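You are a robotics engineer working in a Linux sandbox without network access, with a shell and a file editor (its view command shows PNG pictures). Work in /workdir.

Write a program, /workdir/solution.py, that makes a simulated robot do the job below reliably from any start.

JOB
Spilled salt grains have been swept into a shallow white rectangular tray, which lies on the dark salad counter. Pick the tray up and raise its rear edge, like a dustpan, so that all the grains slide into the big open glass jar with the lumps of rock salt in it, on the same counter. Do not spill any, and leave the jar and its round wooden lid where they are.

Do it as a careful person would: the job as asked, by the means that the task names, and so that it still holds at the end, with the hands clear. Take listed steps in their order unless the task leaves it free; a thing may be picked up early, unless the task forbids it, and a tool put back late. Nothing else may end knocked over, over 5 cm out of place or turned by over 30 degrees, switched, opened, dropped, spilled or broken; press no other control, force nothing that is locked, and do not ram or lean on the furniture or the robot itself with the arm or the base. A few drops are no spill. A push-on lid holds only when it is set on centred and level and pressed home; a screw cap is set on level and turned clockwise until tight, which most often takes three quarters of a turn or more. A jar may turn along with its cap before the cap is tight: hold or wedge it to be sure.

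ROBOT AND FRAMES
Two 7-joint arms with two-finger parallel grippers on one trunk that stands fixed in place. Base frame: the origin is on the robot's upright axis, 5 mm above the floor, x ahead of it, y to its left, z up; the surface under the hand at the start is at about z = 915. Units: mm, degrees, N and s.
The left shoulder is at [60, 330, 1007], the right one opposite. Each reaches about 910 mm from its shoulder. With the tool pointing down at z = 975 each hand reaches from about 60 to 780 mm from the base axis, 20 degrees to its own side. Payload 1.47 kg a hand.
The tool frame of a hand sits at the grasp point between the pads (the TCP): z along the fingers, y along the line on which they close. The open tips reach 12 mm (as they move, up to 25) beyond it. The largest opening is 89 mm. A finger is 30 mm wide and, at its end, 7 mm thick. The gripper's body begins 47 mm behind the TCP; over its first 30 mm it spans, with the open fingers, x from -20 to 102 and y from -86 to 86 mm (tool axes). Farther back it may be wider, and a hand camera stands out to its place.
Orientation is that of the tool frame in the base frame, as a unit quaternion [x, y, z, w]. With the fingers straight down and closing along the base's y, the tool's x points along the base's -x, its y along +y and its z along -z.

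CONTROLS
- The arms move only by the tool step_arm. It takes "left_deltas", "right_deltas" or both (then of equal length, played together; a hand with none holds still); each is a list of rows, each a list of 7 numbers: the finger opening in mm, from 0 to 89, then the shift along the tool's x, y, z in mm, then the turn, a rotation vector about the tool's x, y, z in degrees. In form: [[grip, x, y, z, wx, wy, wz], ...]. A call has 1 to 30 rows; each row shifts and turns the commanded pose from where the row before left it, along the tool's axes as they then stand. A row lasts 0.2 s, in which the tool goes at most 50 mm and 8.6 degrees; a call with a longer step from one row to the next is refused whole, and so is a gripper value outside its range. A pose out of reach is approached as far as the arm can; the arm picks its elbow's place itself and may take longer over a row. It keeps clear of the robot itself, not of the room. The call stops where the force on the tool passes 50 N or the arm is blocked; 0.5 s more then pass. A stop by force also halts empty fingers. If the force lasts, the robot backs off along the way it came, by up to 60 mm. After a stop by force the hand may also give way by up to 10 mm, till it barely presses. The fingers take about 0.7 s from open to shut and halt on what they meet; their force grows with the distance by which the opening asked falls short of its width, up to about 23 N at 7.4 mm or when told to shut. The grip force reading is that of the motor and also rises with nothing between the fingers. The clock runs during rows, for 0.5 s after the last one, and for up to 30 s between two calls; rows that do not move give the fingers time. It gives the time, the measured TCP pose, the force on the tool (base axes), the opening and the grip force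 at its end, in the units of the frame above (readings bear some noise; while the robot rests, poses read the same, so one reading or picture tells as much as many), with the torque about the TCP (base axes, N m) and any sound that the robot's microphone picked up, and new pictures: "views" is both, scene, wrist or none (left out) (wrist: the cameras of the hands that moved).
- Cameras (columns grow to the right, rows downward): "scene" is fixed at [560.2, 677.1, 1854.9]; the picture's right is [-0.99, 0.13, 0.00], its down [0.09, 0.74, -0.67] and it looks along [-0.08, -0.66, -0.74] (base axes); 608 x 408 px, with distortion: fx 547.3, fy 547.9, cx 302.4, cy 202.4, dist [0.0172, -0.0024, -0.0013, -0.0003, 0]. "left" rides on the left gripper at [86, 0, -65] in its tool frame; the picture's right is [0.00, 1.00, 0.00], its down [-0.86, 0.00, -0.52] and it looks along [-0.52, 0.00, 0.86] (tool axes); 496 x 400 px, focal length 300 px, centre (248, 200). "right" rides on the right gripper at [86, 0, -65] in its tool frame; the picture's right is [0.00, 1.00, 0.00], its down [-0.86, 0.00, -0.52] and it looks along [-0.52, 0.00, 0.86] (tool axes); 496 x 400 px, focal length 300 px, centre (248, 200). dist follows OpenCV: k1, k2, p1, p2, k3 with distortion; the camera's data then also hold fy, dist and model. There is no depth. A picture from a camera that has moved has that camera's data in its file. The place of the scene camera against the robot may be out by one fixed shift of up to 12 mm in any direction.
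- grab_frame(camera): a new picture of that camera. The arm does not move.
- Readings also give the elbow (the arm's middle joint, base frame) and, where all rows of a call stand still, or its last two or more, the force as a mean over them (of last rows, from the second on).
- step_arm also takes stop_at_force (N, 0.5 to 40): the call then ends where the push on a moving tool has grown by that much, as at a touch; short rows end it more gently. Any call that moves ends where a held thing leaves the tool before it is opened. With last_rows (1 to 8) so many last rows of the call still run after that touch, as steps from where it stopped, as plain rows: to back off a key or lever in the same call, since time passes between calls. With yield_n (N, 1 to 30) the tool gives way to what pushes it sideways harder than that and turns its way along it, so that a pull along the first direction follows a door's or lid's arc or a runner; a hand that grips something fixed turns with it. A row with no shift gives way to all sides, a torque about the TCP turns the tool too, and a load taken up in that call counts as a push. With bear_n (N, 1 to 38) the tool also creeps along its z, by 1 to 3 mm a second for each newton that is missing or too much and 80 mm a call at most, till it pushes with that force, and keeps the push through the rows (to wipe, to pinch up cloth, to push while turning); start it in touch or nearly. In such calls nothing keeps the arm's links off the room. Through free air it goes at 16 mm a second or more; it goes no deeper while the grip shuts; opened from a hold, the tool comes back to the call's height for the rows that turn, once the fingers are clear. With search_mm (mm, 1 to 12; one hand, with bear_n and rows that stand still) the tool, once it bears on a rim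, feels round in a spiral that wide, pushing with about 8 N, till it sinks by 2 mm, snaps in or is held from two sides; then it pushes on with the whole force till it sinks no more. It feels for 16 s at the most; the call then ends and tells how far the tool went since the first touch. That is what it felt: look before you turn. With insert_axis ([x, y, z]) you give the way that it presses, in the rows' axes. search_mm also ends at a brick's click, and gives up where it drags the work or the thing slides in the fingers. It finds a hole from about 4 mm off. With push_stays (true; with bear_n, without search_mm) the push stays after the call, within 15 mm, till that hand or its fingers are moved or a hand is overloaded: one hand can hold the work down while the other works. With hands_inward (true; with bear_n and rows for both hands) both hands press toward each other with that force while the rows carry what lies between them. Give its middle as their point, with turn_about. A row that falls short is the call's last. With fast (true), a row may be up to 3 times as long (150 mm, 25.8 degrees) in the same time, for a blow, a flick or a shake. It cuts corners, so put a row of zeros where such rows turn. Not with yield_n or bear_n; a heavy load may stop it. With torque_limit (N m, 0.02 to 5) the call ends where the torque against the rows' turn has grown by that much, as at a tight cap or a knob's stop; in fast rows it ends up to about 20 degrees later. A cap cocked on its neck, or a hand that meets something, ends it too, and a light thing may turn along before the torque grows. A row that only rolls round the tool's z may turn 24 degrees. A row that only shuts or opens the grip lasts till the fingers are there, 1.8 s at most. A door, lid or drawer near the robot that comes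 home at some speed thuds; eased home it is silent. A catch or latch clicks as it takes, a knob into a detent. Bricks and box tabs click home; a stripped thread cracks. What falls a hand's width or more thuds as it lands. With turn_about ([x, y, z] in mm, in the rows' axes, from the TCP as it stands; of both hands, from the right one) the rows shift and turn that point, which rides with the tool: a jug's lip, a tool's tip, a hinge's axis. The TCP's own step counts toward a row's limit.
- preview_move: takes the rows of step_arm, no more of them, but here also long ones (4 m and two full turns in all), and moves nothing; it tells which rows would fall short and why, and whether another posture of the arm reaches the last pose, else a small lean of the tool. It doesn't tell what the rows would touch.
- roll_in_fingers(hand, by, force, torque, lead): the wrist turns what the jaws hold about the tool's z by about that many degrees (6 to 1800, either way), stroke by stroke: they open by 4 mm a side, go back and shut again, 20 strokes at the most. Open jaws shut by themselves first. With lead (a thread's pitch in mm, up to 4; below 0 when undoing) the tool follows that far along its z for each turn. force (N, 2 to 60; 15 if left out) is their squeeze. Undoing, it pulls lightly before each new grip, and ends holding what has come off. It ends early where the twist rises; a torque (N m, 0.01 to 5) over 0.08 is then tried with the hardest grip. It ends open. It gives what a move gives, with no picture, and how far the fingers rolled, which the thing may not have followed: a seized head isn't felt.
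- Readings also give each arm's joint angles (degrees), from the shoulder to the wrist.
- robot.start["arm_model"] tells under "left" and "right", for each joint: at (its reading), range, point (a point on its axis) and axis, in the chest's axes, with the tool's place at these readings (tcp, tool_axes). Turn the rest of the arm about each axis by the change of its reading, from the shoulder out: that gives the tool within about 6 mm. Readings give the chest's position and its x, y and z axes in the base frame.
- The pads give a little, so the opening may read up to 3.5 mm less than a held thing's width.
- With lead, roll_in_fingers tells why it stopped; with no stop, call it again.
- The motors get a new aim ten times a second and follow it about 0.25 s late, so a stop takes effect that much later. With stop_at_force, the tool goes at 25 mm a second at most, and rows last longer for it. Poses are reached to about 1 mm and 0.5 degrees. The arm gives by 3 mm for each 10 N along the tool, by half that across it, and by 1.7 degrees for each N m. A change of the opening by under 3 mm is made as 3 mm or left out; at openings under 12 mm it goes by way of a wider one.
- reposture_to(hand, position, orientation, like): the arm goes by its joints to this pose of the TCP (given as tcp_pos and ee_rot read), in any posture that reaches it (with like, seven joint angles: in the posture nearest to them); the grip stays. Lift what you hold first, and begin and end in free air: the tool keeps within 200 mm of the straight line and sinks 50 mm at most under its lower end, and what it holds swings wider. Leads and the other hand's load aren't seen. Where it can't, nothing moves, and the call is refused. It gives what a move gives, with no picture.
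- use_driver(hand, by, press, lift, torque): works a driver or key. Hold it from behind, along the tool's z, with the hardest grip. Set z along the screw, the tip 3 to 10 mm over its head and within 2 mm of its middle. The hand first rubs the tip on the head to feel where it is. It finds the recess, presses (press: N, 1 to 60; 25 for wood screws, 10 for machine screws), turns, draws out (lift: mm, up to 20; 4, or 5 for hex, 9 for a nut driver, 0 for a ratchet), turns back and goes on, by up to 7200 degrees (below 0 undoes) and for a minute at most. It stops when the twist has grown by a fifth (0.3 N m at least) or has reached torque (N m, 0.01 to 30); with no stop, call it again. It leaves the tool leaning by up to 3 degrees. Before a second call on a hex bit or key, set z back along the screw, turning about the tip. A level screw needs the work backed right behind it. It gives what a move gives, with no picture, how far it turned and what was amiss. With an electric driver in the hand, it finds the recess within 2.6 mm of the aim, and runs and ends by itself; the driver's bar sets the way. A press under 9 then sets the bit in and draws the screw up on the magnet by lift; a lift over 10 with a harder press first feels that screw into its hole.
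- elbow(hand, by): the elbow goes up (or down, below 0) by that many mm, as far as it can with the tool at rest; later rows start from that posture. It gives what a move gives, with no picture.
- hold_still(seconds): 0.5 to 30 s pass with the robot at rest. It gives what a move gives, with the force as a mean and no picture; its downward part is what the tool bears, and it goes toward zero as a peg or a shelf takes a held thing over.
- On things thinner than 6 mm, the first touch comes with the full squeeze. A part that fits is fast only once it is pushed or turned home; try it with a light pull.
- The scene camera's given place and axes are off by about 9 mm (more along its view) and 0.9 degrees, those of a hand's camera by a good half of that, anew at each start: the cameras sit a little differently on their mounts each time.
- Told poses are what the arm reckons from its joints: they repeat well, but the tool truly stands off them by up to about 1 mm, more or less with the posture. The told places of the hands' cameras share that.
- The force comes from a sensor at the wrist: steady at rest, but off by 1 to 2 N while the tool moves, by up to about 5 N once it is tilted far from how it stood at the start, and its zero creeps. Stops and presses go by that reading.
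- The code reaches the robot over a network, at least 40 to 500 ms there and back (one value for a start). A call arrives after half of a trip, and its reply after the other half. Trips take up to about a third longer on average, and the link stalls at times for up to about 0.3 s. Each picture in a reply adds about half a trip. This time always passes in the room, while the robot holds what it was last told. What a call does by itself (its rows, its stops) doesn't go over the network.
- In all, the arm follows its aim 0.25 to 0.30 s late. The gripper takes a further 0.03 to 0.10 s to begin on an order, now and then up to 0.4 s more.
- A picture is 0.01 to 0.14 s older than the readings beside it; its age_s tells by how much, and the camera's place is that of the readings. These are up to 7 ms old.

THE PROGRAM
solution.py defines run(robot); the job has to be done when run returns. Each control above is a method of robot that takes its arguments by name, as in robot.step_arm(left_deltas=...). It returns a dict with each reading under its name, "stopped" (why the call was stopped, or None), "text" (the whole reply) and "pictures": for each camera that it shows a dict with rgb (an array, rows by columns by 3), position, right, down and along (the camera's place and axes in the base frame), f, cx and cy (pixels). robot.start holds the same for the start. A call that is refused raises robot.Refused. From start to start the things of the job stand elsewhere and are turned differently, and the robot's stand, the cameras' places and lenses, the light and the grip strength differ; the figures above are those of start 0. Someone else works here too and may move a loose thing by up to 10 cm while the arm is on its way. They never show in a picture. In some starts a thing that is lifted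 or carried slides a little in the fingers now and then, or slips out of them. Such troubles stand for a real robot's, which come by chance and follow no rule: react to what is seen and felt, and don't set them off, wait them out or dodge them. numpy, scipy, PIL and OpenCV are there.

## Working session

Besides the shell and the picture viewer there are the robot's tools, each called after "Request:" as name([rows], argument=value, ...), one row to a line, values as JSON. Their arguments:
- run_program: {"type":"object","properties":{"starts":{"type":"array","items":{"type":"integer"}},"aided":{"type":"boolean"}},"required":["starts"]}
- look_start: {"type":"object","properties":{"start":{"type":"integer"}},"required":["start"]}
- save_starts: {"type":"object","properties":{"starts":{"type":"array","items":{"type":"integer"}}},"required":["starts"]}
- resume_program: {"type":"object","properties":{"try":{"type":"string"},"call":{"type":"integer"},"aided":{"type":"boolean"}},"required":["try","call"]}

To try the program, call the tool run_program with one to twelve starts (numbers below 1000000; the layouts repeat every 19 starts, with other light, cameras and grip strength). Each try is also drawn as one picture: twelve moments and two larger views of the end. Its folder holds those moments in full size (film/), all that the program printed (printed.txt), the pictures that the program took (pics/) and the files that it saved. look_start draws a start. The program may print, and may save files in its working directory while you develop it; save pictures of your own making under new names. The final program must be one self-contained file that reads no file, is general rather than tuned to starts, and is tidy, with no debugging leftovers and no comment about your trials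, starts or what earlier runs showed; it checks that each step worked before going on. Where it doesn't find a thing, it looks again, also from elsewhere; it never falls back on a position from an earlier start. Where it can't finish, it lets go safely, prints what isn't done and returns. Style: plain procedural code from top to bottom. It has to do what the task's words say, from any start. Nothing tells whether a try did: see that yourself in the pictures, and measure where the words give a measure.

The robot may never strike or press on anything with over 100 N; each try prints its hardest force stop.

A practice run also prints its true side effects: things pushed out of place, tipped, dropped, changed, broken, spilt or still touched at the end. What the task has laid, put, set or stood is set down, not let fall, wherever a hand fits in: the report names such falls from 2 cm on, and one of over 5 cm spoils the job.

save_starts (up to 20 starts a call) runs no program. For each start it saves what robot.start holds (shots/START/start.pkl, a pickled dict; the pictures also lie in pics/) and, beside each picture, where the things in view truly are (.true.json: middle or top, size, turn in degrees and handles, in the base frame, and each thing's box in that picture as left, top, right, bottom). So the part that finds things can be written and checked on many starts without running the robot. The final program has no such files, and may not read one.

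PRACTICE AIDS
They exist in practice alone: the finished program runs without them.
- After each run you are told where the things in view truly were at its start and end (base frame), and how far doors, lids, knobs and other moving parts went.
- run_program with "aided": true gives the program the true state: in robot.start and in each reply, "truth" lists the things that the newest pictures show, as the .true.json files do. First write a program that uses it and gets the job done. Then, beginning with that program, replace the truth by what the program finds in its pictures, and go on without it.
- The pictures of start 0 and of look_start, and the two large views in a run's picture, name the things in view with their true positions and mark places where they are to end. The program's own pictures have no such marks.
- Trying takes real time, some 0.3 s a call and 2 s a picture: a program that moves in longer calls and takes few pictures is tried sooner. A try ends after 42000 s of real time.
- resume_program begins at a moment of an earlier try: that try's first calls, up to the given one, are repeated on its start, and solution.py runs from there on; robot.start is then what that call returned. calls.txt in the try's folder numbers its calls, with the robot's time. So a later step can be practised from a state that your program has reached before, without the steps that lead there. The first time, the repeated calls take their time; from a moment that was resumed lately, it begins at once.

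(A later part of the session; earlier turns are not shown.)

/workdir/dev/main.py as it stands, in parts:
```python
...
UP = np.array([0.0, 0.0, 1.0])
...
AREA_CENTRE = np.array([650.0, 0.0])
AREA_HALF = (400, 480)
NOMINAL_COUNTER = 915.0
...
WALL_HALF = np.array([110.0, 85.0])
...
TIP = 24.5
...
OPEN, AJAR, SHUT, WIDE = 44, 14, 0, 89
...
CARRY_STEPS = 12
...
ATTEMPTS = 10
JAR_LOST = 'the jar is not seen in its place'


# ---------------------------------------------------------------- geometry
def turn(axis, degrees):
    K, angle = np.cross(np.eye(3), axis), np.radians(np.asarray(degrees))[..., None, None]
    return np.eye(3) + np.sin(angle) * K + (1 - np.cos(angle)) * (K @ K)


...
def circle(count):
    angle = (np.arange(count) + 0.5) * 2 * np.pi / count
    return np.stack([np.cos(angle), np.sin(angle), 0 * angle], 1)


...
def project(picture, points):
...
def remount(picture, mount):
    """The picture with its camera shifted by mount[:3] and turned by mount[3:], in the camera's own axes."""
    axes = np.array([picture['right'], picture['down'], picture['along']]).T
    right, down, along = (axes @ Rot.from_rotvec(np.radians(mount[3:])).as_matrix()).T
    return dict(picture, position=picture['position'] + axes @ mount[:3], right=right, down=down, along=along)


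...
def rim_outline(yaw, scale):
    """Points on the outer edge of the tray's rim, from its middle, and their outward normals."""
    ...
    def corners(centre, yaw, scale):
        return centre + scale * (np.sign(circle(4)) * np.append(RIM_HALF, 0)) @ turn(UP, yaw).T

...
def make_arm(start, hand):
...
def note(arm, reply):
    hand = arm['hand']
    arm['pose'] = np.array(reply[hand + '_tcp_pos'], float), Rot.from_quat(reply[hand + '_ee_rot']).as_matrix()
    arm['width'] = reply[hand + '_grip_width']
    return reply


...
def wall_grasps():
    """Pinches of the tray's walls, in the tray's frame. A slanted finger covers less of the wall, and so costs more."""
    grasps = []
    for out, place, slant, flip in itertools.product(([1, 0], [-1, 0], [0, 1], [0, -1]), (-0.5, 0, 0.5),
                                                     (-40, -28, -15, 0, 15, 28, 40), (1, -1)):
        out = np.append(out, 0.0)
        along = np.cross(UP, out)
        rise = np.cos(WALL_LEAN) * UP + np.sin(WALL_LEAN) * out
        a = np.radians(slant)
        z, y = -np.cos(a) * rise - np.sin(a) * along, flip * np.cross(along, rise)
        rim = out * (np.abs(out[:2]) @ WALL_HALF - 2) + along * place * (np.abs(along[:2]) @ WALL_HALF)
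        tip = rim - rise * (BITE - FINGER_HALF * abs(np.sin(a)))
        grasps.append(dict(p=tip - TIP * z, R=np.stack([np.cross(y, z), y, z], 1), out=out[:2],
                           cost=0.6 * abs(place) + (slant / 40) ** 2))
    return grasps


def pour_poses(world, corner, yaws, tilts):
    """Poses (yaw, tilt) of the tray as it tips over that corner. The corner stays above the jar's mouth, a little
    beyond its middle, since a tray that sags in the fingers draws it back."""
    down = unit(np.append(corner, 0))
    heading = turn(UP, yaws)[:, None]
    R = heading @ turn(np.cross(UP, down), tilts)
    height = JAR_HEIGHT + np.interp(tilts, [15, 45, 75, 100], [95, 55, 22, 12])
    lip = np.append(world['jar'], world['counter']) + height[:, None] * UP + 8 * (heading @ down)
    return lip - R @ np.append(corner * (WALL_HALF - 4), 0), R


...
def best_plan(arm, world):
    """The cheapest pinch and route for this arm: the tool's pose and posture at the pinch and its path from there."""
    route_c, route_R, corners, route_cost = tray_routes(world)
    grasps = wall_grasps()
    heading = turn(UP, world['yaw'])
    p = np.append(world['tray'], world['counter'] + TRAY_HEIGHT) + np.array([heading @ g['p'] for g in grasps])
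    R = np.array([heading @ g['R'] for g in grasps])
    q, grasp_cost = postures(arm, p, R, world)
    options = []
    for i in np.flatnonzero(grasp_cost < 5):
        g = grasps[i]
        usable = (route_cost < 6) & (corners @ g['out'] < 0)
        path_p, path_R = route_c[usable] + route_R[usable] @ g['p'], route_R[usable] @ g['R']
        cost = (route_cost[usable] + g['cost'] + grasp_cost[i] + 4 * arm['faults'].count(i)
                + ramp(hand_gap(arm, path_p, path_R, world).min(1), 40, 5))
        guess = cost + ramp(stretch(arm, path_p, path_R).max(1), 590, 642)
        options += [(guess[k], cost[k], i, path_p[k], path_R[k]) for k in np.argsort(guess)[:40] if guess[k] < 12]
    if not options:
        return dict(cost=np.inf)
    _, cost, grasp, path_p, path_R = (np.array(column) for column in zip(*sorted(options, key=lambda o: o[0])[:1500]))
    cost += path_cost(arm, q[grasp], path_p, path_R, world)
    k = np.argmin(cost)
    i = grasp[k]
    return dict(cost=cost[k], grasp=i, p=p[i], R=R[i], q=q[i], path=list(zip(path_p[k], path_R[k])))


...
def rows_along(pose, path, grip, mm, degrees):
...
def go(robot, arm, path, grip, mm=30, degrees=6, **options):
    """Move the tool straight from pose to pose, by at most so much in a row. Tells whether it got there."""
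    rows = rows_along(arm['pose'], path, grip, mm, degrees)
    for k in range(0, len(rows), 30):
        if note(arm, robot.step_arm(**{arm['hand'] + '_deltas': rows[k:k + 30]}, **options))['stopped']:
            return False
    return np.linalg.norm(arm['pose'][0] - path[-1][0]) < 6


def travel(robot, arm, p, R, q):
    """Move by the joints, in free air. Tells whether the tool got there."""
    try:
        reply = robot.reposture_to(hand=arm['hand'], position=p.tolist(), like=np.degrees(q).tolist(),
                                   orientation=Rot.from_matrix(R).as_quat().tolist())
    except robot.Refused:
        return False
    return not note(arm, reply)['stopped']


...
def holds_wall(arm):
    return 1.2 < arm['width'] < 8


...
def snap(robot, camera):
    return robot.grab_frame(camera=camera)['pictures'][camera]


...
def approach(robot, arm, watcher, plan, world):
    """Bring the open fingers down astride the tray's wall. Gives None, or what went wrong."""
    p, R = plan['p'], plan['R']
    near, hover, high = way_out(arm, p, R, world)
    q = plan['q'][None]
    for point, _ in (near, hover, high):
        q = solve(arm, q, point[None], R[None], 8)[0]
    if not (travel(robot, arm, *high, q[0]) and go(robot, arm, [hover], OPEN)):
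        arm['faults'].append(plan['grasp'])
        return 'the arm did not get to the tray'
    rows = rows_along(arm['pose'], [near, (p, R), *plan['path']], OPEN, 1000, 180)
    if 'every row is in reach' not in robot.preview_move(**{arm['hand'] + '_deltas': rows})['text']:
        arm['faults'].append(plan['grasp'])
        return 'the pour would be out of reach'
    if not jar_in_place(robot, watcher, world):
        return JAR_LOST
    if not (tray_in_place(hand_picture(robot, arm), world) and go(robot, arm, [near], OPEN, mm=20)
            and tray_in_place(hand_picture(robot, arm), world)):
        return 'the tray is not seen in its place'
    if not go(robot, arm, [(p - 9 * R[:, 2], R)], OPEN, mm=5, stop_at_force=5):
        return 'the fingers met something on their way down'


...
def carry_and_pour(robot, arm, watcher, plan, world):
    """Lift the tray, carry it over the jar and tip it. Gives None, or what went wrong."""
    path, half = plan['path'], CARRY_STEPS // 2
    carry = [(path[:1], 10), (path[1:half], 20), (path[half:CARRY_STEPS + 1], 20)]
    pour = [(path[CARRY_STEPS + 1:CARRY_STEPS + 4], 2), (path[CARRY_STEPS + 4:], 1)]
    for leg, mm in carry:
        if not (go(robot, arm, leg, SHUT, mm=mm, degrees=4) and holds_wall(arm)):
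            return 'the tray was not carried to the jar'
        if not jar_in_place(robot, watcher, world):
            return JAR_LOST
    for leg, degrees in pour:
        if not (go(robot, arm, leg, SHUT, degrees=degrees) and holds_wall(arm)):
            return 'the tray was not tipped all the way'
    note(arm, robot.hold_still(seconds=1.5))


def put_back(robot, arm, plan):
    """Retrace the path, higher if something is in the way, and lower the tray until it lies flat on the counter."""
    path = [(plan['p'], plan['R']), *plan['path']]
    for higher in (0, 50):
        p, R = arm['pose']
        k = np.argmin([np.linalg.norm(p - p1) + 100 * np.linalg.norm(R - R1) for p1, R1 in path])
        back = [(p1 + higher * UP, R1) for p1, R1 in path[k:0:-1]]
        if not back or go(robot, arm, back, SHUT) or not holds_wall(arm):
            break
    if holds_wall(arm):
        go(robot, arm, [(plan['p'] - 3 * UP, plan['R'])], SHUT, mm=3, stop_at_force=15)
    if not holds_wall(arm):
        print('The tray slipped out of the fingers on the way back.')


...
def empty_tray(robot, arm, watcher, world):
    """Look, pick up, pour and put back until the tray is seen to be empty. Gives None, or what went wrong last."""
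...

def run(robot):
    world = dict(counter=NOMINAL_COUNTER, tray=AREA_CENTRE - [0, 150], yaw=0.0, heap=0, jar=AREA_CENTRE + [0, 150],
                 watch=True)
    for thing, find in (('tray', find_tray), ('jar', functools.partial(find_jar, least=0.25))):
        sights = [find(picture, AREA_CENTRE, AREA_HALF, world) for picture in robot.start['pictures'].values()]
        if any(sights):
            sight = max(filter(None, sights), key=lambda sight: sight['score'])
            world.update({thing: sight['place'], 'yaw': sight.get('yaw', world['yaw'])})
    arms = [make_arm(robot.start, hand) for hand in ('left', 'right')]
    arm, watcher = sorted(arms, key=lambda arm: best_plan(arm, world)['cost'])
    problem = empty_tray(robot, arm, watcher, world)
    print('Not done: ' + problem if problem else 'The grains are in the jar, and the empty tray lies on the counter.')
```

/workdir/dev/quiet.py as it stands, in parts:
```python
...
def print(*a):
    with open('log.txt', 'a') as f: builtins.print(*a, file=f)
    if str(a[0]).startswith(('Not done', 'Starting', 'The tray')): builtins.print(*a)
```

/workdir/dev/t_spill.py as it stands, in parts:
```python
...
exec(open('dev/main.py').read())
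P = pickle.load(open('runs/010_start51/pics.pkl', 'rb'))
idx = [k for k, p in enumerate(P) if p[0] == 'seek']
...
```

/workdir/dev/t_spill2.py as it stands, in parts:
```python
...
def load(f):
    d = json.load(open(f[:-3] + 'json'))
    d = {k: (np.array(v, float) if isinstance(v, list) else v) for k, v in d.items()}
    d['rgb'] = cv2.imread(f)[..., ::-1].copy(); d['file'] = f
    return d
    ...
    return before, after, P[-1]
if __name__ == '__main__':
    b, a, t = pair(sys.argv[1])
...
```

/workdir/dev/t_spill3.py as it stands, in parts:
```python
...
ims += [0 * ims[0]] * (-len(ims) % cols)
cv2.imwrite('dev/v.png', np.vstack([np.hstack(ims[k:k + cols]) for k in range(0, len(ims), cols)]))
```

```bash
cd /workdir && cp dev/main.py solution.py; for d in runs/018_*; do echo -n "${d#*start}: "; grep -h -E "slide|STOP|REFUSED|REACH|PREVIEW|jar_in_place|TRUE MOVE" $d/log.txt | sed -E 's/ +/ /g; s/slide t [0-9.]+//; s/ w [23]\.[0-9]//; s/\.( |\])/\1/g' | cut -c1-70 | tr '\n' '|'; echo; done
```

```text
76: 
77:   [-1 -3 -2] tilt 103 104 h 378|  [0 0 1] tilt 6 6 h 315|
78: 
79: 
80:   [-4 -1 5] tilt 3 3 h 309|  [-9 -0 4] tilt 112 120 h 336|  [-16 -0 9] tilt 14 2 h 292|  [-19 -1 14] tilt 19 0 h 93|  [-6 -0 6] tilt 1 1 h 36|
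81:   [-0 -0 -3] tilt 119 120 h 371|
82: 
83: 
84:   [ 1 1 -3] tilt 119 120 h 334|
85: 
86:   [-4 2 -2] tilt 74 76 h 362|  [-22 1 -1] tilt 12 6 h 314|  [-10 1 -4] tilt 1 1 h 35|
87:   [-1 1 -3] tilt 103 104 h 386|  [-0 -1 -1] tilt 6 6 h 313|
```

```bash
cd /workdir && cat > dev/t_hand.py <<'EOF'
import pickle, sys, glob
exec(open('dev/main.py').read())
def th(tr, n): return [t for t in tr if n in t['name']][0]
def cases(dirs):
    for d in dirs:
        P = pickle.load(open(d + '/pics.pkl', 'rb'))
        log = open(d + ('/log.txt' if glob.glob(d + '/log.txt') else '/printed.txt')).read()
        m = [l for l in log.split('\n') if l.startswith('mount')][-1]
        mount = np.array(m[m.index('[') + 1:m.index(']')].split(), float)
        for tag, cam, pic, truth, rd in P:
            if tag not in ('shut', 'slid'): continue
            p, R = np.array(rd[cam + '_tcp_pos']), Rot.from_quat(rd[cam + '_ee_rot']).as_matrix()
            T = th(truth, 'tray')
            if tag == 'shut':
                held = R.T @ (T['centre'] + 14 * UP - p), R.T @ turn(UP, T['yaw'])
            yield dict(name=d.split('start')[-1], tag=tag, pic=remount(pic, mount), p=p, R=R, held=held, T=T)
if __name__ == '__main__':
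    ims = []
    for c in cases(sys.argv[1:]):
        pts = c['p'] + (c['held'][0] + rim_outline(0, 1)[0] @ c['held'][1].T) @ c['R'].T
        im = c['pic']['rgb'][..., ::-1].copy()
        for u in project(c['pic'], pts): cv2.circle(im, (int(u[0]), int(u[1])), 2, (0, 255, 0), -1)
        im = cv2.resize(im, None, fx=0.6, fy=0.6, interpolation=cv2.INTER_AREA)
        cv2.putText(im, c['name'] + ' ' + c['tag'] + ' %d' % c['T']['tilt'], (4, 16), 0, 0.55, (0, 255, 255), 1)
        ims.append(im)
    ims += [0 * ims[0]] * (-len(ims) % 6)
    cv2.imwrite('dev/v.png', np.vstack([np.hstack(ims[k:k + 6]) for k in range(0, len(ims), 6)]))
EOF
python3 dev/t_hand.py runs/018_start80 runs/018_start86 runs/017_start71
```

```text
(no output)
```

View /workdir/dev/v.png

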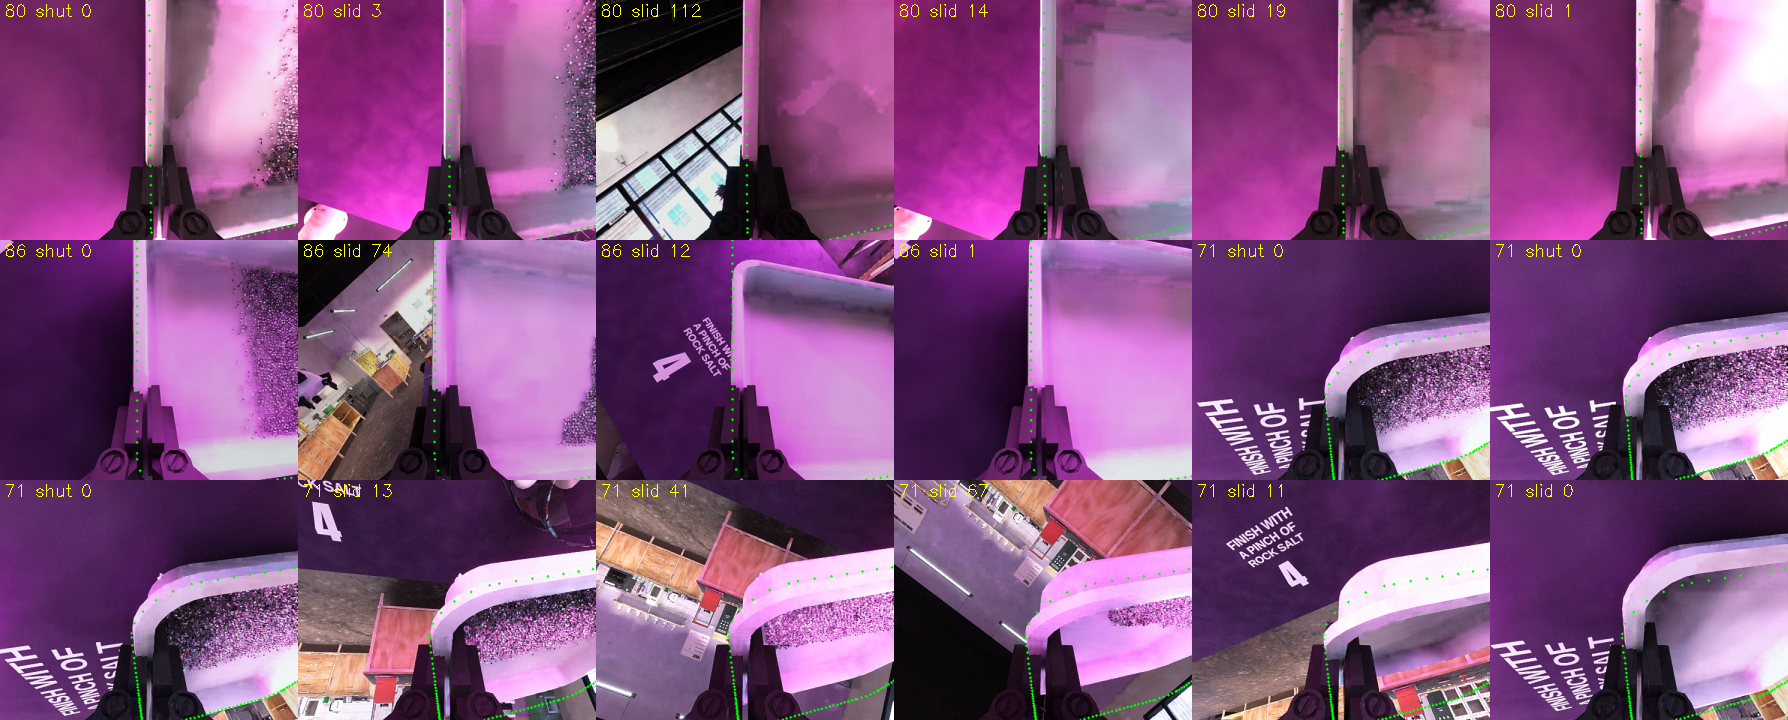

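```bash
cd /workdir && cp dev/main.py dev/main_v3.py && python3 - <<'EOF'
s = open('dev/main.py').read()
def rep(a, b):
    global s
    assert s.count(a) == 1, (s.count(a), a)
    s = s.replace(a, b)

rep("height[:, None] * UP + 8 * (heading @ down)", "height[:, None] * UP + 4 * (heading @ down)")
rep("""        grasps.append(dict(p=tip - TIP * z, R=np.stack([np.cross(y, z), y, z], 1), out=out[:2],
                           cost=0.6 * abs(place) + (slant / 40) ** 2))
""", """        grasps.append(dict(p=tip - TIP * z, R=np.stack([np.cross(y, z), y, z], 1), rim=rim[:2], out=out[:2],
                           along=along[:2], cost=0.6 * abs(place) + (slant / 40) ** 2))
""")
rep('''    """The cheapest pinch and route for this arm: the tool's pose and posture at the pinch and its path from there."""
''', '''    """The cheapest pinch and route for this arm: the tool's pose and posture at the pinch and its path from there.
    A pinch in line with the pouring corner is preferred, as that corner then stays put if the tray turns in it."""
''')
rep("""        cost = (route_cost[usable] + g['cost'] + grasp_cost[i] + 4 * arm['faults'].count(i)
""", """        lever = (corners[usable] * WALL_HALF - g['rim']) @ g['along']
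        cost = (route_cost[usable] + g['cost'] + grasp_cost[i] + (lever / 185) ** 2 + 4 * arm['faults'].count(i)
""")
rep('''def travel(robot, arm, p, R, q):''', '''def can_follow(robot, arm, path):
    rows = rows_along(arm['pose'], path, OPEN, 1000, 180)
    return 'every row is in reach' in robot.preview_move(**{arm['hand'] + '_deltas': rows})['text']


def travel(robot, arm, p, R, q):''')
rep("""    rows = rows_along(arm['pose'], [near, (p, R), *plan['path']], OPEN, 1000, 180)
    if 'every row is in reach' not in robot.preview_move(**{arm['hand'] + '_deltas': rows})['text']:
""", """    if not can_follow(robot, arm, [near, (p, R), *plan['path']]):
""")
i, j = s.index('def put_back'), s.index("    if holds_wall(arm):\n        go(robot, arm, [(plan['p'] - 3 * UP")
s = s[:i] + '''def put_back(robot, arm, plan):
    """Retrace the path, higher over the jar where the arm can, and lower the tray until it lies flat on the counter."""
    path = [(plan['p'], plan['R']), *plan['path']]
    for higher in (40, 20, 0):
        p, R = arm['pose']
        k = np.argmin([np.linalg.norm(p - p1) + 100 * np.linalg.norm(R - R1) for p1, R1 in path])
        if k == 0 or not holds_wall(arm):
            break
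        back = [(path[i][0] + higher * min(i / CARRY_STEPS, 1) * UP, path[i][1]) for i in range(k, 0, -1)]
        if (higher == 0 or can_follow(robot, arm, back)) and go(robot, arm, back, SHUT):
            break
''' + s[j:]
open('dev/main.py', 'w').write(s)
EOF
awk 'length > 120' dev/main.py; sed -i '/^eye=/,$d' dev/test_main.py; python3 dev/test_main.py 2>&1 | sed -E 's/^([0-9]+) .*\|/\1/; s/ v5\/5//g; s/ t [0-9. ]+$//' ; cp dev/main.py solution.py
```

```text
0 l 2.0 ('-y', 0, 0, -1) r 2.3 ('+x', 0, 0, -1)
1 l 5.6 ('+y', -0.5, -40, 1) r 4.2 ('-x', 0, -40, 1)
2 l 2.1 ('-y', -0.5, -15, 1) r 27.3 ('-x', 0.5, 40, -1)
3 l 3.0 ('-y', 0.5, 15, -1) r 2.1 ('+y', -0.5, -28, 1)
4 l 1.1 ('+x', 0.5, 15, -1) r 4.3 ('+x', 0, 40, -1)
5 l 2.9 ('+x', 0, 15, 1) r inf 
6 l 1.5 ('+y', 0, 0, -1) r 3.3 ('-y', 0, -40, 1)
7 l 1.8 ('+y', 0, 15, -1) r 2.8 ('-x', -0.5, -15, 1)
8 l 2.5 ('+x', 0.5, 28, -1) r 3.8 ('+x', -0.5, -40, 1)
9 l inf  r 3.6 ('+y', -0.5, -40, 1)
10 l 12.9 ('+x', 0.5, 40, -1) r 3.1 ('+x', 0.5, 40, -1)
11 l 1.7 ('+y', 0.5, 28, -1) r inf 
12 l 2.1 ('-y', 0.5, 0, 1) r 1.9 ('+x', 0, -15, 1)
13 l 1.6 ('+x', 0.5, 28, -1) r 8.0 ('+y', 0.5, 28, -1)
14 l inf  r 1.7 ('-y', -0.5, -15, 1)
15 l 76.6 ('+x', 0.5, 40, -1) r 3.8 ('-x', -0.5, -40, 1)
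16 l inf  r 3.4 ('+x', -0.5, -40, 1)
17 l inf  r 4.2 ('-x', -0.5, -40, 1)
18 l 2.4 ('-x', 0, 28, -1) r 2.4 ('+x', -0.5, -28, 1)
```

```bash
cd /workdir && python3 - <<'EOF'
s = open('dev/main.py').read()
def rep(a, b):
    global s
    assert s.count(a) == 1, (s.count(a), a)
    s = s.replace(a, b)
i = s.index('def run(robot):')
s = s[:i] + '''def first_look(start):
    """Rough places of the tray and the jar, where the search with a hand's camera will begin."""
    world = dict(counter=NOMINAL_COUNTER, tray=AREA_CENTRE - [0, 150], jar=AREA_CENTRE + [0, 150], yaw=0.0, heap=0,
                 watch=True)
    for thing, find in (('tray', find_tray), ('jar', functools.partial(find_jar, least=0.25))):
        sights = [find(picture, AREA_CENTRE, AREA_HALF, world) for picture in start['pictures'].values()]
        if any(sights):
            sight = max(filter(None, sights), key=lambda sight: sight['score'])
            world.update({thing: sight['place'], 'yaw': sight.get('yaw', world['yaw'])})
    return world


def run(robot):
    world = first_look(robot.start)
    arms = [make_arm(robot.start, hand) for hand in ('left', 'right')]
    arm, watcher = sorted(arms, key=lambda arm: best_plan(arm, world)['cost'])
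    problem = empty_tray(robot, arm, watcher, world)
    print('Not done: ' + problem if problem else 'The grains are in the jar, and the empty tray lies on the counter.')
'''
rep("""JAR_LOST = 'the jar is not seen in its place'
""", """JAR_LOST = 'the jar is not seen in its place'
TRAY_LOST = 'the tray slipped out of the fingers'
""")
rep("return 'the tray was not carried to the jar'", "return 'the arm did not get to the jar' if holds_wall(arm) else TRAY_LOST")
rep("return 'the tray was not tipped all the way'", "return 'the tray was not tipped all the way' if holds_wall(arm) else TRAY_LOST")
rep("print('The tray slipped out of the fingers on the way back.')", "print('On the way back,', TRAY_LOST)")
open('dev/main.py', 'w').write(s)
EOF
awk 'length > 120' dev/main.py; sed -n '/^def carry_and_pour/,/^def first_look/p' dev/main.py; cp dev/main.py solution.py; python3 -c "import solution"; rm -rf __pycache__
```

```text
def carry_and_pour(robot, arm, watcher, plan, world):
    """Lift the tray, carry it over the jar and tip it. Gives None, or what went wrong."""
    path, half = plan['path'], CARRY_STEPS // 2
    carry = [(path[:1], 10), (path[1:half], 20), (path[half:CARRY_STEPS + 1], 20)]
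    pour = [(path[CARRY_STEPS + 1:CARRY_STEPS + 4], 2), (path[CARRY_STEPS + 4:], 1)]
    for leg, mm in carry:
        if not (go(robot, arm, leg, SHUT, mm=mm, degrees=4) and holds_wall(arm)):
            return 'the arm did not get to the jar' if holds_wall(arm) else TRAY_LOST
        if not jar_in_place(robot, watcher, world):
            return JAR_LOST
    for leg, degrees in pour:
        if not (go(robot, arm, leg, SHUT, degrees=degrees) and holds_wall(arm)):
            return 'the tray was not tipped all the way' if holds_wall(arm) else TRAY_LOST
    note(arm, robot.hold_still(seconds=1.5))


def put_back(robot, arm, plan):
    """Retrace the path, higher over the jar where the arm can, and lower the tray until it lies flat on the counter."""
    path = [(plan['p'], plan['R']), *plan['path']]
    for higher in (40, 20, 0):
        p, R = arm['pose']
        k = np.argmin([np.linalg.norm(p - p1) + 100 * np.linalg.norm(R - R1) for p1, R1 in path])
        if k == 0 or not holds_wall(arm):
            break
        back = [(path[i][0] + higher * min(i / CARRY_STEPS, 1) * UP, path[i][1]) for i in range(k, 0, -1)]
        if (higher == 0 or can_follow(robot, arm, back)) and go(robot, arm, back, SHUT):
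            break
    if holds_wall(arm):
        go(robot, arm, [(plan['p'] - 3 * UP, plan['R'])], SHUT, mm=3, stop_at_force=15)
    if not holds_wall(arm):
        print('On the way back,', TRAY_LOST)


def let_go(robot, arm, world):
    """Open the fingers and take the hand up and away."""
    p, R = arm['pose']
    if p[2] < world['counter'] + TRAY_HEIGHT + 45:
        if arm['width'] < AJAR:
            set_grip(robot, arm, AJAR)
        go(robot, arm, [(p - 9 * R[:, 2], R)], max(AJAR, round(arm['width'])), mm=5)
        set_grip(robot, arm, OPEN)
        go(robot, arm, way_out(arm, p, R, world), OPEN)
    elif p[2] < world['counter'] + TRAVEL_HEIGHT - 10:
        go(robot, arm, [(within_reach(arm, np.append(p[:2], world['counter'] + TRAVEL_HEIGHT), R), R)], OPEN)
    set_grip(robot, arm, WIDE)


def inspect_jar(robot, arm, before, world):
    """Look at the jar again as before the pour. Gives None, or what is amiss."""
    now = travel(robot, arm, *before['view']) and find_jar(hand_picture(robot, arm), world['jar'], (180, 180), world)
    if not now or np.linalg.norm(now['place'] - world['jar']) > 20:
        return JAR_LOST
    if find_spill(before['picture'], now['picture'], world).sum() > 60:
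        return 'some grains lie on the counter beside the jar'


def empty_tray(robot, arm, watcher, world):
    """Look, pick up, pour and put back until the tray is seen to be empty. Gives None, or what went wrong last."""
    problem, flaw, lifted, pours = None, None, False, 0
    for attempt in range(ATTEMPTS + 1):
        if not park(robot, watcher, world):
            return 'the spare arm could not be moved out of the way'
        sight = seek(robot, arm, find_tray, world['tray'], world)
        if sight and not arm['measured']:
            world.update(tray=sight['place'], yaw=sight['yaw'])
            measure_mount(robot, arm, world)
            sight = seek(robot, arm, find_tray, world['tray'], world)
        if not sight:
            return 'the tray was not found'
        world.update(tray=sight['place'], yaw=sight['yaw'])

        grains = find_grains(sight['picture'], world)
        if lifted and grains.sum() < 15:
            return flaw if pours else 'the tray is empty, but the grains may have missed the jar: ' + problem
        if attempt == ATTEMPTS or pours == 3:
            return problem or 'some grains are left in the tray'
        world['heap'] = 1 if grains[:, grains.shape[1] // 2:].sum() > grains.sum() / 2 else -1

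        sight = seek(robot, arm, find_jar, world['jar'], world)
        if not sight:
            return 'the jar was not found'
        if problem == JAR_LOST and np.linalg.norm(sight['place'] - world['jar']) < 10:
            world['watch'] = False  # the jar has not moved: it is only hidden from the watching cameras
        world.update(jar=sight['place'], jar_seen={})
        jar_in_place(robot, watcher, world)

        plan = best_plan(arm, world)
        if plan['cost'] > 3 and best_plan(watcher, world)['cost'] < plan['cost'] - 1.5:
            arm, watcher = watcher, arm
            continue
        if plan['cost'] > 15:
            return 'neither arm can take the tray to the jar'

        problem = approach(robot, arm, watcher, plan, world) or pinch(robot, arm, plan)
        if not problem:
            lifted = True
            problem = carry_and_pour(robot, arm, watcher, plan, world)
        if holds_wall(arm):
            put_back(robot, arm, plan)
        let_go(robot, arm, world)
        if problem:
            print('Starting over:', problem)
        else:
            pours += 1
            flaw = flaw or inspect_jar(robot, arm, sight, world)


def first_look(start):
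```

Request:
run_program(starts=[1900,1901,1902,1903,1904,1905,1906,1907,1908,1909])

```text
start 1900: the program ran to its end; ended at 106 s after 56 calls; force stops 0; side effects: none; picture: runs/019_start1900/film.png
truly, at the start (base frame, mm): shallow salad tray middle [765.0, 84.0, 929.0], turned -127.0 degrees; big salt jar middle [428.0, 94.0, 1002.0], turned 174.0 degrees; rock salt lump middle [375.0, 100.0, 948.0], turned 174.0 degrees; rock salt lump middle [418.0, 146.0, 948.0], turned 14.0 degrees; rock salt lump middle [406.0, 46.0, 948.0], turned -136.0 degrees; rock salt lump middle [428.0, 95.0, 948.0], turned 64.0 degrees; rock salt lump middle [467.0, 59.0, 948.0], turned -86.0 degrees; rock salt lump middle [474.0, 120.0, 948.0], turned -36.0 degrees
truly, at the end (base frame, mm): shallow salad tray middle [772.0, 90.0, 929.0], turned -127.0 degrees; big salt jar middle [428.0, 94.0, 1002.0], turned 174.0 degrees; rock salt lump middle [474.0, 120.0, 948.0], turned -36.0 degrees; rock salt lump middle [467.0, 59.0, 948.0], turned -86.0 degrees; rock salt lump middle [428.0, 95.0, 948.0], turned 64.0 degrees; rock salt lump middle [418.0, 146.0, 948.0], turned 14.0 degrees; rock salt lump middle [406.0, 46.0, 948.0], turned -136.0 degrees; rock salt lump middle [375.0, 100.0, 948.0], turned 174.0 degrees
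On the way back, the tray slipped out of the fingers
The grains are in the jar, and the empty tray lies on the counter.

start 1901: the program ran to its end; ended at 127 s after 60 calls; force stops 0; side effects: none; picture: runs/019_start1901/film.png
truly, at the start (base frame, mm): shallow salad tray middle [874.0, -22.0, 937.0], turned 98.0 degrees; big salt jar middle [431.0, 111.0, 1010.0], turned 156.0 degrees; wooden jar lid middle [518.0, -489.0, 944.0], turned 88.0 degrees; rock salt lump middle [382.0, 132.0, 956.0], turned 156.0 degrees; rock salt lump middle [395.0, 71.0, 956.0], turned -154.0 degrees; rock salt lump middle [431.0, 111.0, 956.0], turned 46.0 degrees; rock salt lump middle [437.0, 162.0, 956.0], turned -4.0 degrees; rock salt lump middle [457.0, 65.0, 956.0], turned -104.0 degrees; rock salt lump middle [482.0, 121.0, 956.0], turned -54.0 degrees
truly, at the end (base frame, mm): shallow salad tray middle [874.0, -16.0, 937.0], turned 98.0 degrees; big salt jar middle [431.0, 111.0, 1010.0], turned 156.0 degrees; rock salt lump middle [457.0, 65.0, 956.0], turned -104.0 degrees; rock salt lump middle [482.0, 121.0, 956.0], turned -54.0 degrees
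The grains are in the jar, and the empty tray lies on the counter.

start 1902: the program ran to its end; ended at 123 s after 60 calls; force stops 0; side effects: none; picture: runs/019_start1902/film.png
truly, at the start (base frame, mm): shallow salad tray middle [777.0, 149.0, 932.0], turned -56.0 degrees; big salt jar middle [393.0, -132.0, 1006.0], turned 41.0 degrees; rock salt lump middle [340.0, -136.0, 951.0], turned 141.0 degrees; rock salt lump middle [372.0, -83.0, 951.0], turned 91.0 degrees; rock salt lump middle [393.0, -133.0, 951.0], turned -69.0 degrees; rock salt lump middle [380.0, -183.0, 951.0], turned -169.0 degrees; rock salt lump middle [433.0, -97.0, 951.0], turned 41.0 degrees; rock salt lump middle [437.0, -159.0, 951.0], turned -119.0 degrees
truly, at the end (base frame, mm): shallow salad tray middle [777.0, 154.0, 932.0], turned -56.0 degrees; big salt jar middle [393.0, -132.0, 1006.0], turned 41.0 degrees
The grains are in the jar, and the empty tray lies on the counter.

start 1903: the program ran to its end; ended at 106 s after 60 calls; force stops 0; side effects: none; picture: runs/019_start1903/film.png
truly, at the start (base frame, mm): shallow salad tray middle [781.0, 37.0, 933.0], turned -172.0 degrees; big salt jar middle [524.0, 82.0, 1006.0], turned 101.0 degrees; rock salt lump middle [472.0, 89.0, 952.0], turned 151.0 degrees
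truly, at the end (base frame, mm): shallow salad tray middle [782.0, 38.0, 933.0], turned -172.0 degrees; big salt jar middle [524.0, 82.0, 1006.0], turned 101.0 degrees; rock salt lump middle [562.0, 46.0, 952.0], turned -109.0 degrees; rock salt lump middle [570.0, 106.0, 952.0], turned -59.0 degrees; rock salt lump middle [525.0, 82.0, 952.0], turned -9.0 degrees; rock salt lump middle [501.0, 35.0, 952.0], turned -159.0 degrees; rock salt lump middle [515.0, 134.0, 952.0], turned 101.0 degrees; rock salt lump middle [472.0, 89.0, 952.0], turned 151.0 degrees; wooden jar lid middle [509.0, -248.0, 940.0], turned 86.0 degrees
The grains are in the jar, and the empty tray lies on the counter.

start 1904: the program ran to its end; ended at 111 s after 60 calls; force stops 0; side effects: none; picture: runs/019_start1904/film.png
truly, at the start (base frame, mm): shallow salad tray middle [694.0, 247.0, 936.0], turned 137.0 degrees; big salt jar middle [540.0, -8.0, 1009.0], turned 6.0 degrees; wooden jar lid middle [359.0, -432.0, 943.0], turned 92.0 degrees; rock salt lump middle [501.0, -42.0, 955.0], turned 156.0 degrees
truly, at the end (base frame, mm): shallow salad tray middle [694.0, 246.0, 936.0], turned 137.0 degrees; big salt jar middle [540.0, -8.0, 1009.0], turned 6.0 degrees; rock salt lump middle [551.0, 44.0, 955.0], turned 56.0 degrees; rock salt lump middle [593.0, -2.0, 955.0], turned 6.0 degrees; rock salt lump middle [494.0, 19.0, 955.0], turned 106.0 degrees; rock salt lump middle [540.0, -9.0, 955.0], turned -104.0 degrees; rock salt lump middle [560.0, -55.0, 955.0], turned -154.0 degrees; wooden jar lid middle [359.0, -432.0, 943.0], turned 92.0 degrees; rock salt lump middle [501.0, -42.0, 955.0], turned 156.0 degrees
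The grains are in the jar, and the empty tray lies on the counter.

start 1905: the program ran to its end; ended at 175 s after 106 calls; force stops 0; side effects: none; picture: runs/019_start1905/film.png
truly, at the start (base frame, mm): shallow salad tray middle [761.0, 356.0, 934.0], turned 174.0 degrees; big salt jar middle [413.0, 114.0, 1008.0], turned -18.0 degrees; wooden jar lid middle [546.0, -333.0, 941.0], turned 96.0 degrees; rock salt lump middle [383.0, 157.0, 953.0], turned 82.0 degrees; rock salt lump middle [363.0, 98.0, 953.0], turned 132.0 degrees; rock salt lump middle [413.0, 113.0, 953.0], turned -128.0 degrees
truly, at the end (base frame, mm): shallow salad tray middle [768.0, 361.0, 934.0], turned 175.0 degrees; big salt jar middle [413.0, 114.0, 1008.0], turned -18.0 degrees; rock salt lump middle [445.0, 156.0, 953.0], turned 32.0 degrees; rock salt lump middle [464.0, 97.0, 953.0], turned -18.0 degrees
Starting over: the tray slipped out of the fingers
Starting over: the tray slipped out of the fingers
The grains are in the jar, and the empty tray lies on the counter.

start 1906: the program ran to its end; ended at 114 s after 60 calls; force stops 0; side effects: none; picture: runs/019_start1906/film.png
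truly, at the start (base frame, mm): shallow salad tray middle [670.0, 228.0, 927.0], turned 46.0 degrees; big salt jar middle [390.0, 162.0, 1001.0], turned 0.0 degrees; wooden jar lid middle [330.0, -426.0, 934.0], turned 91.0 degrees; rock salt lump middle [346.0, 190.0, 946.0], turned 99.0 degrees; rock salt lump middle [350.0, 127.0, 946.0], turned 150.0 degrees; rock salt lump middle [389.0, 163.0, 946.0], turned -111.0 degrees; rock salt lump middle [405.0, 214.0, 946.0], turned 50.0 degrees; rock salt lump middle [403.0, 114.0, 946.0], turned -160.0 degrees; rock salt lump middle [442.0, 163.0, 946.0], turned 0.0 degrees
truly, at the end (base frame, mm): shallow salad tray middle [671.0, 228.0, 927.0], turned 46.0 degrees; big salt jar middle [390.0, 162.0, 1001.0], turned 0.0 degrees; rock salt lump middle [442.0, 163.0, 946.0], turned 0.0 degrees; rock salt lump middle [405.0, 214.0, 946.0], turned 50.0 degrees; rock salt lump middle [389.0, 163.0, 946.0], turned -111.0 degrees; rock salt lump middle [403.0, 114.0, 946.0], turned -160.0 degrees; rock salt lump middle [346.0, 190.0, 946.0], turned 99.0 degrees; rock salt lump middle [350.0, 127.0, 946.0], turned 150.0 degrees; wooden jar lid middle [330.0, -426.0, 934.0], turned 91.0 degrees
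The grains are in the jar, and the empty tray lies on the counter.

start 1907: the program ran to its end; ended at 113 s after 60 calls; force stops 0; side effects: none; picture: runs/019_start1907/film.png
truly, at the start (base frame, mm): shallow salad tray middle [736.0, 161.0, 925.0], turned 43.0 degrees; big salt jar middle [439.0, -124.0, 999.0], turned -63.0 degrees; rock salt lump middle [393.0, -100.0, 944.0], turned 87.0 degrees; rock salt lump middle [402.0, -161.0, 944.0], turned 137.0 degrees; rock salt lump middle [438.0, -125.0, 944.0], turned -173.0 degrees; rock salt lump middle [448.0, -72.0, 944.0], turned 37.0 degrees; rock salt lump middle [463.0, -172.0, 944.0], turned -63.0 degrees; rock salt lump middle [492.0, -116.0, 944.0], turned -13.0 degrees
truly, at the end (base frame, mm): shallow salad tray middle [737.0, 161.0, 925.0], turned 43.0 degrees; big salt jar middle [439.0, -124.0, 999.0], turned -63.0 degrees; wooden jar lid middle [364.0, -422.0, 932.0], turned 87.0 degrees; rock salt lump middle [448.0, -72.0, 944.0], turned 37.0 degrees; rock salt lump middle [492.0, -116.0, 944.0], turned -13.0 degrees
The grains are in the jar, and the empty tray lies on the counter.

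start 1908: the program ran to its end; ended at 122 s after 60 calls; force stops 0; side effects: none; picture: runs/019_start1908/film.png
truly, at the start (base frame, mm): shallow salad tray middle [433.0, -122.0, 925.0], turned 11.0 degrees; big salt jar middle [820.0, 100.0, 999.0], turned -129.0 degrees
truly, at the end (base frame, mm): shallow salad tray middle [432.0, -121.0, 925.0], turned 11.0 degrees; big salt jar middle [820.0, 100.0, 999.0], turned -129.0 degrees; menu stand middle [412.0, -801.0, 1187.0], turned -89.0 degrees
The grains are in the jar, and the empty tray lies on the counter.

start 1909: the program ran to its end; ended at 103 s after 57 calls; force stops 0; side effects: none; picture: runs/019_start1909/film.png
truly, at the start (base frame, mm): shallow salad tray middle [508.0, -219.0, 940.0], turned 103.0 degrees; big salt jar middle [876.0, -233.0, 1013.0], turned 59.0 degrees
truly, at the end (base frame, mm): shallow salad tray middle [512.0, -215.0, 940.0], turned 103.0 degrees; big salt jar middle [913.0, -218.0, 1013.0], turned 77.0 degrees; rock salt lump middle [872.0, -253.0, 959.0], turned 177.0 degrees; rock salt lump middle [867.0, -191.0, 959.0], turned 127.0 degrees; rock salt lump middle [913.0, -219.0, 959.0], turned -33.0 degrees; rock salt lump middle [932.0, -267.0, 959.0], turned -133.0 degrees; rock salt lump middle [925.0, -167.0, 959.0], turned 77.0 degrees; rock salt lump middle [964.0, -215.0, 959.0], turned -83.0 degrees
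Starting over: the jar is not seen in its place
Not done: neither arm can take the tray to the jar
```

```bash
cd /workdir && cat runs/019_start1909/calls.txt | sed 's/ s / /; s/grab_frame/g/; s/reposture_to/R/; s/step_arm/S/' | tr '\n' ';'; echo; ls runs/019_start1909/pics/*.png | xargs -n1 basename | tr '\n' ' '
```

```text
1 7.9 R;2 11.4 R;3 11.6 g;4 16.3 R;5 16.5 g;6 19.5 R;7 19.7 g;8 24.5 R;9 24.7 g;10 31.0 R;11 31.2 g;12 36.1 R;13 36.4 g;14 38.3 R;15 38.5 g;16 41.3 R;17 41.5 g;18 41.8 g;19 42.1 g;20 47.1 R;21 48.6 S;22 48.8 preview_move;23 49.0 g;24 49.3 g;25 49.6 g;26 51.8 S;27 52.0 g;28 54.8 S;29 56.3 S;30 58.6 S;31 59.5 S;32 61.1 S;33 63.2 S;34 63.4 g;35 63.7 g;36 68.2 S;37 68.4 g;38 68.8 g;39 73.9 S;40 74.2 g;41 74.5 g;42 74.8 preview_move;43 75.0 preview_move;44 81.3 S;45 85.9 S;46 87.3 S;47 88.4 S;48 89.7 S;49 92.4 S;50 94.0 S;51 95.0 R;52 98.9 R;53 99.1 g;54 101.9 R;55 102.1 g;56 102.4 g;57 102.8 g;
000_left.png 000_right.png 000_scene.png 004_right.png 007_right.png 009_right.png 012_right.png 015_right.png 018_right.png 020_right.png 023_right.png 024_scene.png 025_left.png 030_scene.png 031_left.png 032_right.png 034_right.png 043_scene.png 044_left.png 046_scene.png 047_left.png 050_scene.png 051_left.png 067_right.png 069_right.png 070_scene.png 071_left.png 
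```

View /workdir/runs/019_start1909/film.png

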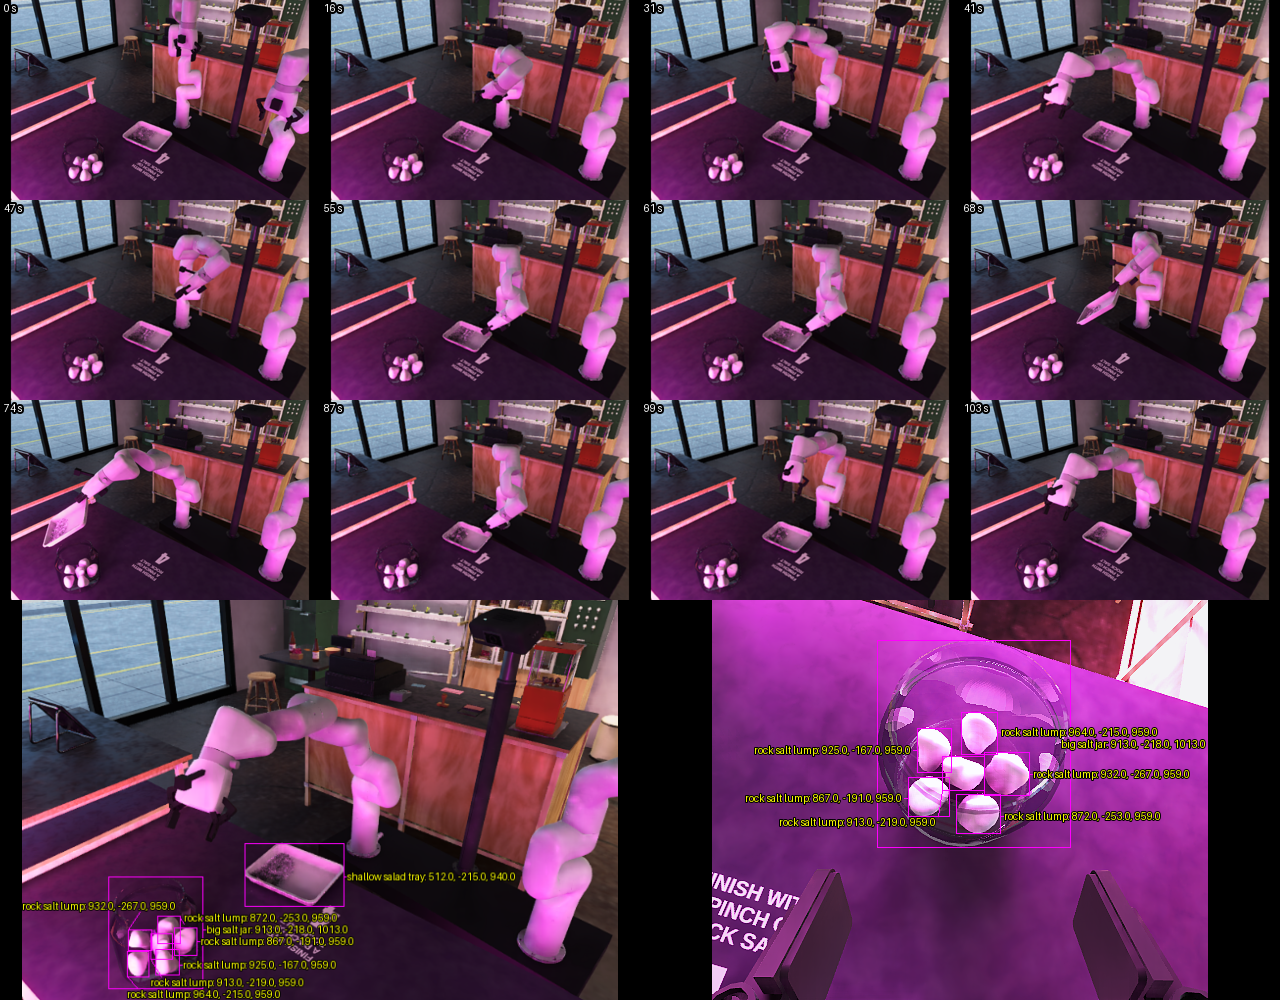

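```bash
cd /workdir && cat > dev/hstate.py <<'EOF'


def run(robot):
    s = robot.start
    def show(r):
        T = [t for t in r.get('truth', []) if 'tray' in t['name'] or 'big salt' in t['name']]
        print(r.get('time_s'), [(t['centre'], t['yaw'], t['tilt'], t['foot_top_z']) for t in T], [r.get('right_' + k) for k in ('tcp_pos', 'ee_rot', 'wrist_force', 'moment', 'grip_width', 'grip_force')])
    show(s)
    robot.grab_frame(camera='right')
    robot.grab_frame(camera='scene')
    show(robot.hold_still(seconds=2))
EOF
cat dev/main.py dev/hstate.py > solution.py
```

```text
(no output)
```

Request:
resume_program(try="019_start1909", call=33, aided=true)

```text
start 1909: the program ran to its end; ended at 67 s after 3 calls; force stops 0; side effects: pan is still touched; picture: runs/020_start1909/film.png
truly, at the start (base frame, mm): shallow salad tray middle [508.0, -219.0, 940.0], turned 103.0 degrees; big salt jar middle [876.0, -233.0, 1013.0], turned 59.0 degrees
truly, at the end (base frame, mm): shallow salad tray middle [507.0, -219.0, 1001.0], turned 102.0 degrees; big salt jar middle [876.0, -233.0, 1013.0], turned 59.0 degrees; rock salt lump middle [827.0, -253.0, 959.0], turned 159.0 degrees; rock salt lump middle [842.0, -193.0, 959.0], turned 109.0 degrees
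63.2 [([507.0, -219.0, 1001.0], 102.0, 0, [986.0, 1016.0]), ([876.0, -233.0, 1013.0], 59.0, 0, [926.0, 1101.0])] [[409.5, -168.8, 1017.4], [0.703, -0.615, 0.332, 0.129], [0.0, 0.1, -0.9], [0.14, 0.16, -0.01], 2.8, 20.5]
66.5 [([507.0, -219.0, 1001.0], 102.0, 0, [986.0, 1016.0]), ([876.0, -233.0, 1013.0], 59.0, 0, [926.0, 1101.0])] [[409.4, -168.6, 1017.4], [0.704, -0.614, 0.333, 0.128], [0.1, 0.0, -0.6], [0.17, 0.18, 0.01], 2.8, 21.2]
```

Request:
resume_program(try="019_start1909", call=36, aided=true)

```text
start 1909: the program ran to its end; ended at 72 s after 3 calls; force stops 0; side effects: pan tipped; pan is still touched; picture: runs/021_start1909/film.png
truly, at the start (base frame, mm): shallow salad tray middle [508.0, -219.0, 940.0], turned 103.0 degrees; big salt jar middle [876.0, -233.0, 1013.0], turned 59.0 degrees
truly, at the end (base frame, mm): shallow salad tray middle [565.0, -206.0, 1163.0], turned 126.0 degrees; big salt jar middle [876.0, -233.0, 1013.0], turned 59.0 degrees
68.2 [([566.0, -206.0, 1163.0], 126.0, 40, [1081.0, 1246.0]), ([876.0, -233.0, 1013.0], 59.0, 0, [926.0, 1101.0])] [[465.9, -215.3, 1234.6], [0.775, -0.515, 0.351, 0.108], [0.8, 0.5, -0.7], [0.07, 0.33, -0.02], 3.1, 20.6]
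71.6 [([565.0, -206.0, 1163.0], 126.0, 40, [1080.0, 1245.0]), ([876.0, -233.0, 1013.0], 59.0, 0, [926.0, 1101.0])] [[465.7, -215.5, 1234.5], [0.775, -0.514, 0.35, 0.108], [0.5, -0.2, -0.6], [0.08, 0.26, -0.01], 3.1, 21.2]
```

Request:
resume_program(try="019_start1909", call=39, aided=true)

```text
start 1909: the program ran to its end; ended at 76 s after 3 calls; force stops 0; side effects: none; picture: runs/022_start1909/film.png
truly, at the start (base frame, mm): shallow salad tray middle [508.0, -219.0, 940.0], turned 103.0 degrees; big salt jar middle [876.0, -233.0, 1013.0], turned 59.0 degrees
truly, at the end (base frame, mm): shallow salad tray middle [560.0, -164.0, 940.0], turned 91.0 degrees; big salt jar middle [876.0, -233.0, 1013.0], turned 59.0 degrees; rock salt lump middle [827.0, -253.0, 959.0], turned 159.0 degrees; rock salt lump middle [879.0, -286.0, 959.0], turned -152.0 degrees; rock salt lump middle [876.0, -234.0, 959.0], turned -51.0 degrees; rock salt lump middle [842.0, -193.0, 959.0], turned 109.0 degrees; rock salt lump middle [926.0, -246.0, 959.0], turned -101.0 degrees; rock salt lump middle [903.0, -188.0, 959.0], turned 59.0 degrees
72.5 [([560.0, -164.0, 940.0], 91.0, 0, [926.0, 954.0]), ([876.0, -233.0, 1013.0], 59.0, 0, [926.0, 1101.0])] [[707.2, -363.2, 1188.0], [0.818, -0.394, 0.392, 0.148], [0.9, 0.1, 0.6], [0.02, 0.09, -0.07], 0.0, 18.9]
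75.8 [([560.0, -164.0, 940.0], 91.0, 0, [926.0, 954.0]), ([876.0, -233.0, 1013.0], 59.0, 0, [926.0, 1101.0])] [[707.0, -362.8, 1188.2], [0.818, -0.394, 0.392, 0.147], [0.7, 0.0, 0.9], [0.03, 0.09, -0.05], 0.0, 19.6]
```

```bash
cd /workdir && cp dev/main.py solution.py
```

```text
(no output)
```

```bash
cd /workdir && python3 - <<'EOF'
import cv2, glob, numpy as np
fs = [sorted(glob.glob('runs/020_start1909/pics/*right.png'))[-1], sorted(glob.glob('runs/021_start1909/pics/*right.png'))[-1], 'runs/019_start1909/pics/046_scene.png',
      'runs/019_start1909/pics/044_left.png', 'runs/019_start1909/pics/047_left.png', 'runs/019_start1909/pics/051_left.png']
ims = [cv2.imread(f)[:400, :496] for f in fs]
cv2.imwrite('dev/v.png', np.vstack([np.hstack(ims[:3]), np.hstack(ims[3:])]))
EOF
```

```text
(no output)
```

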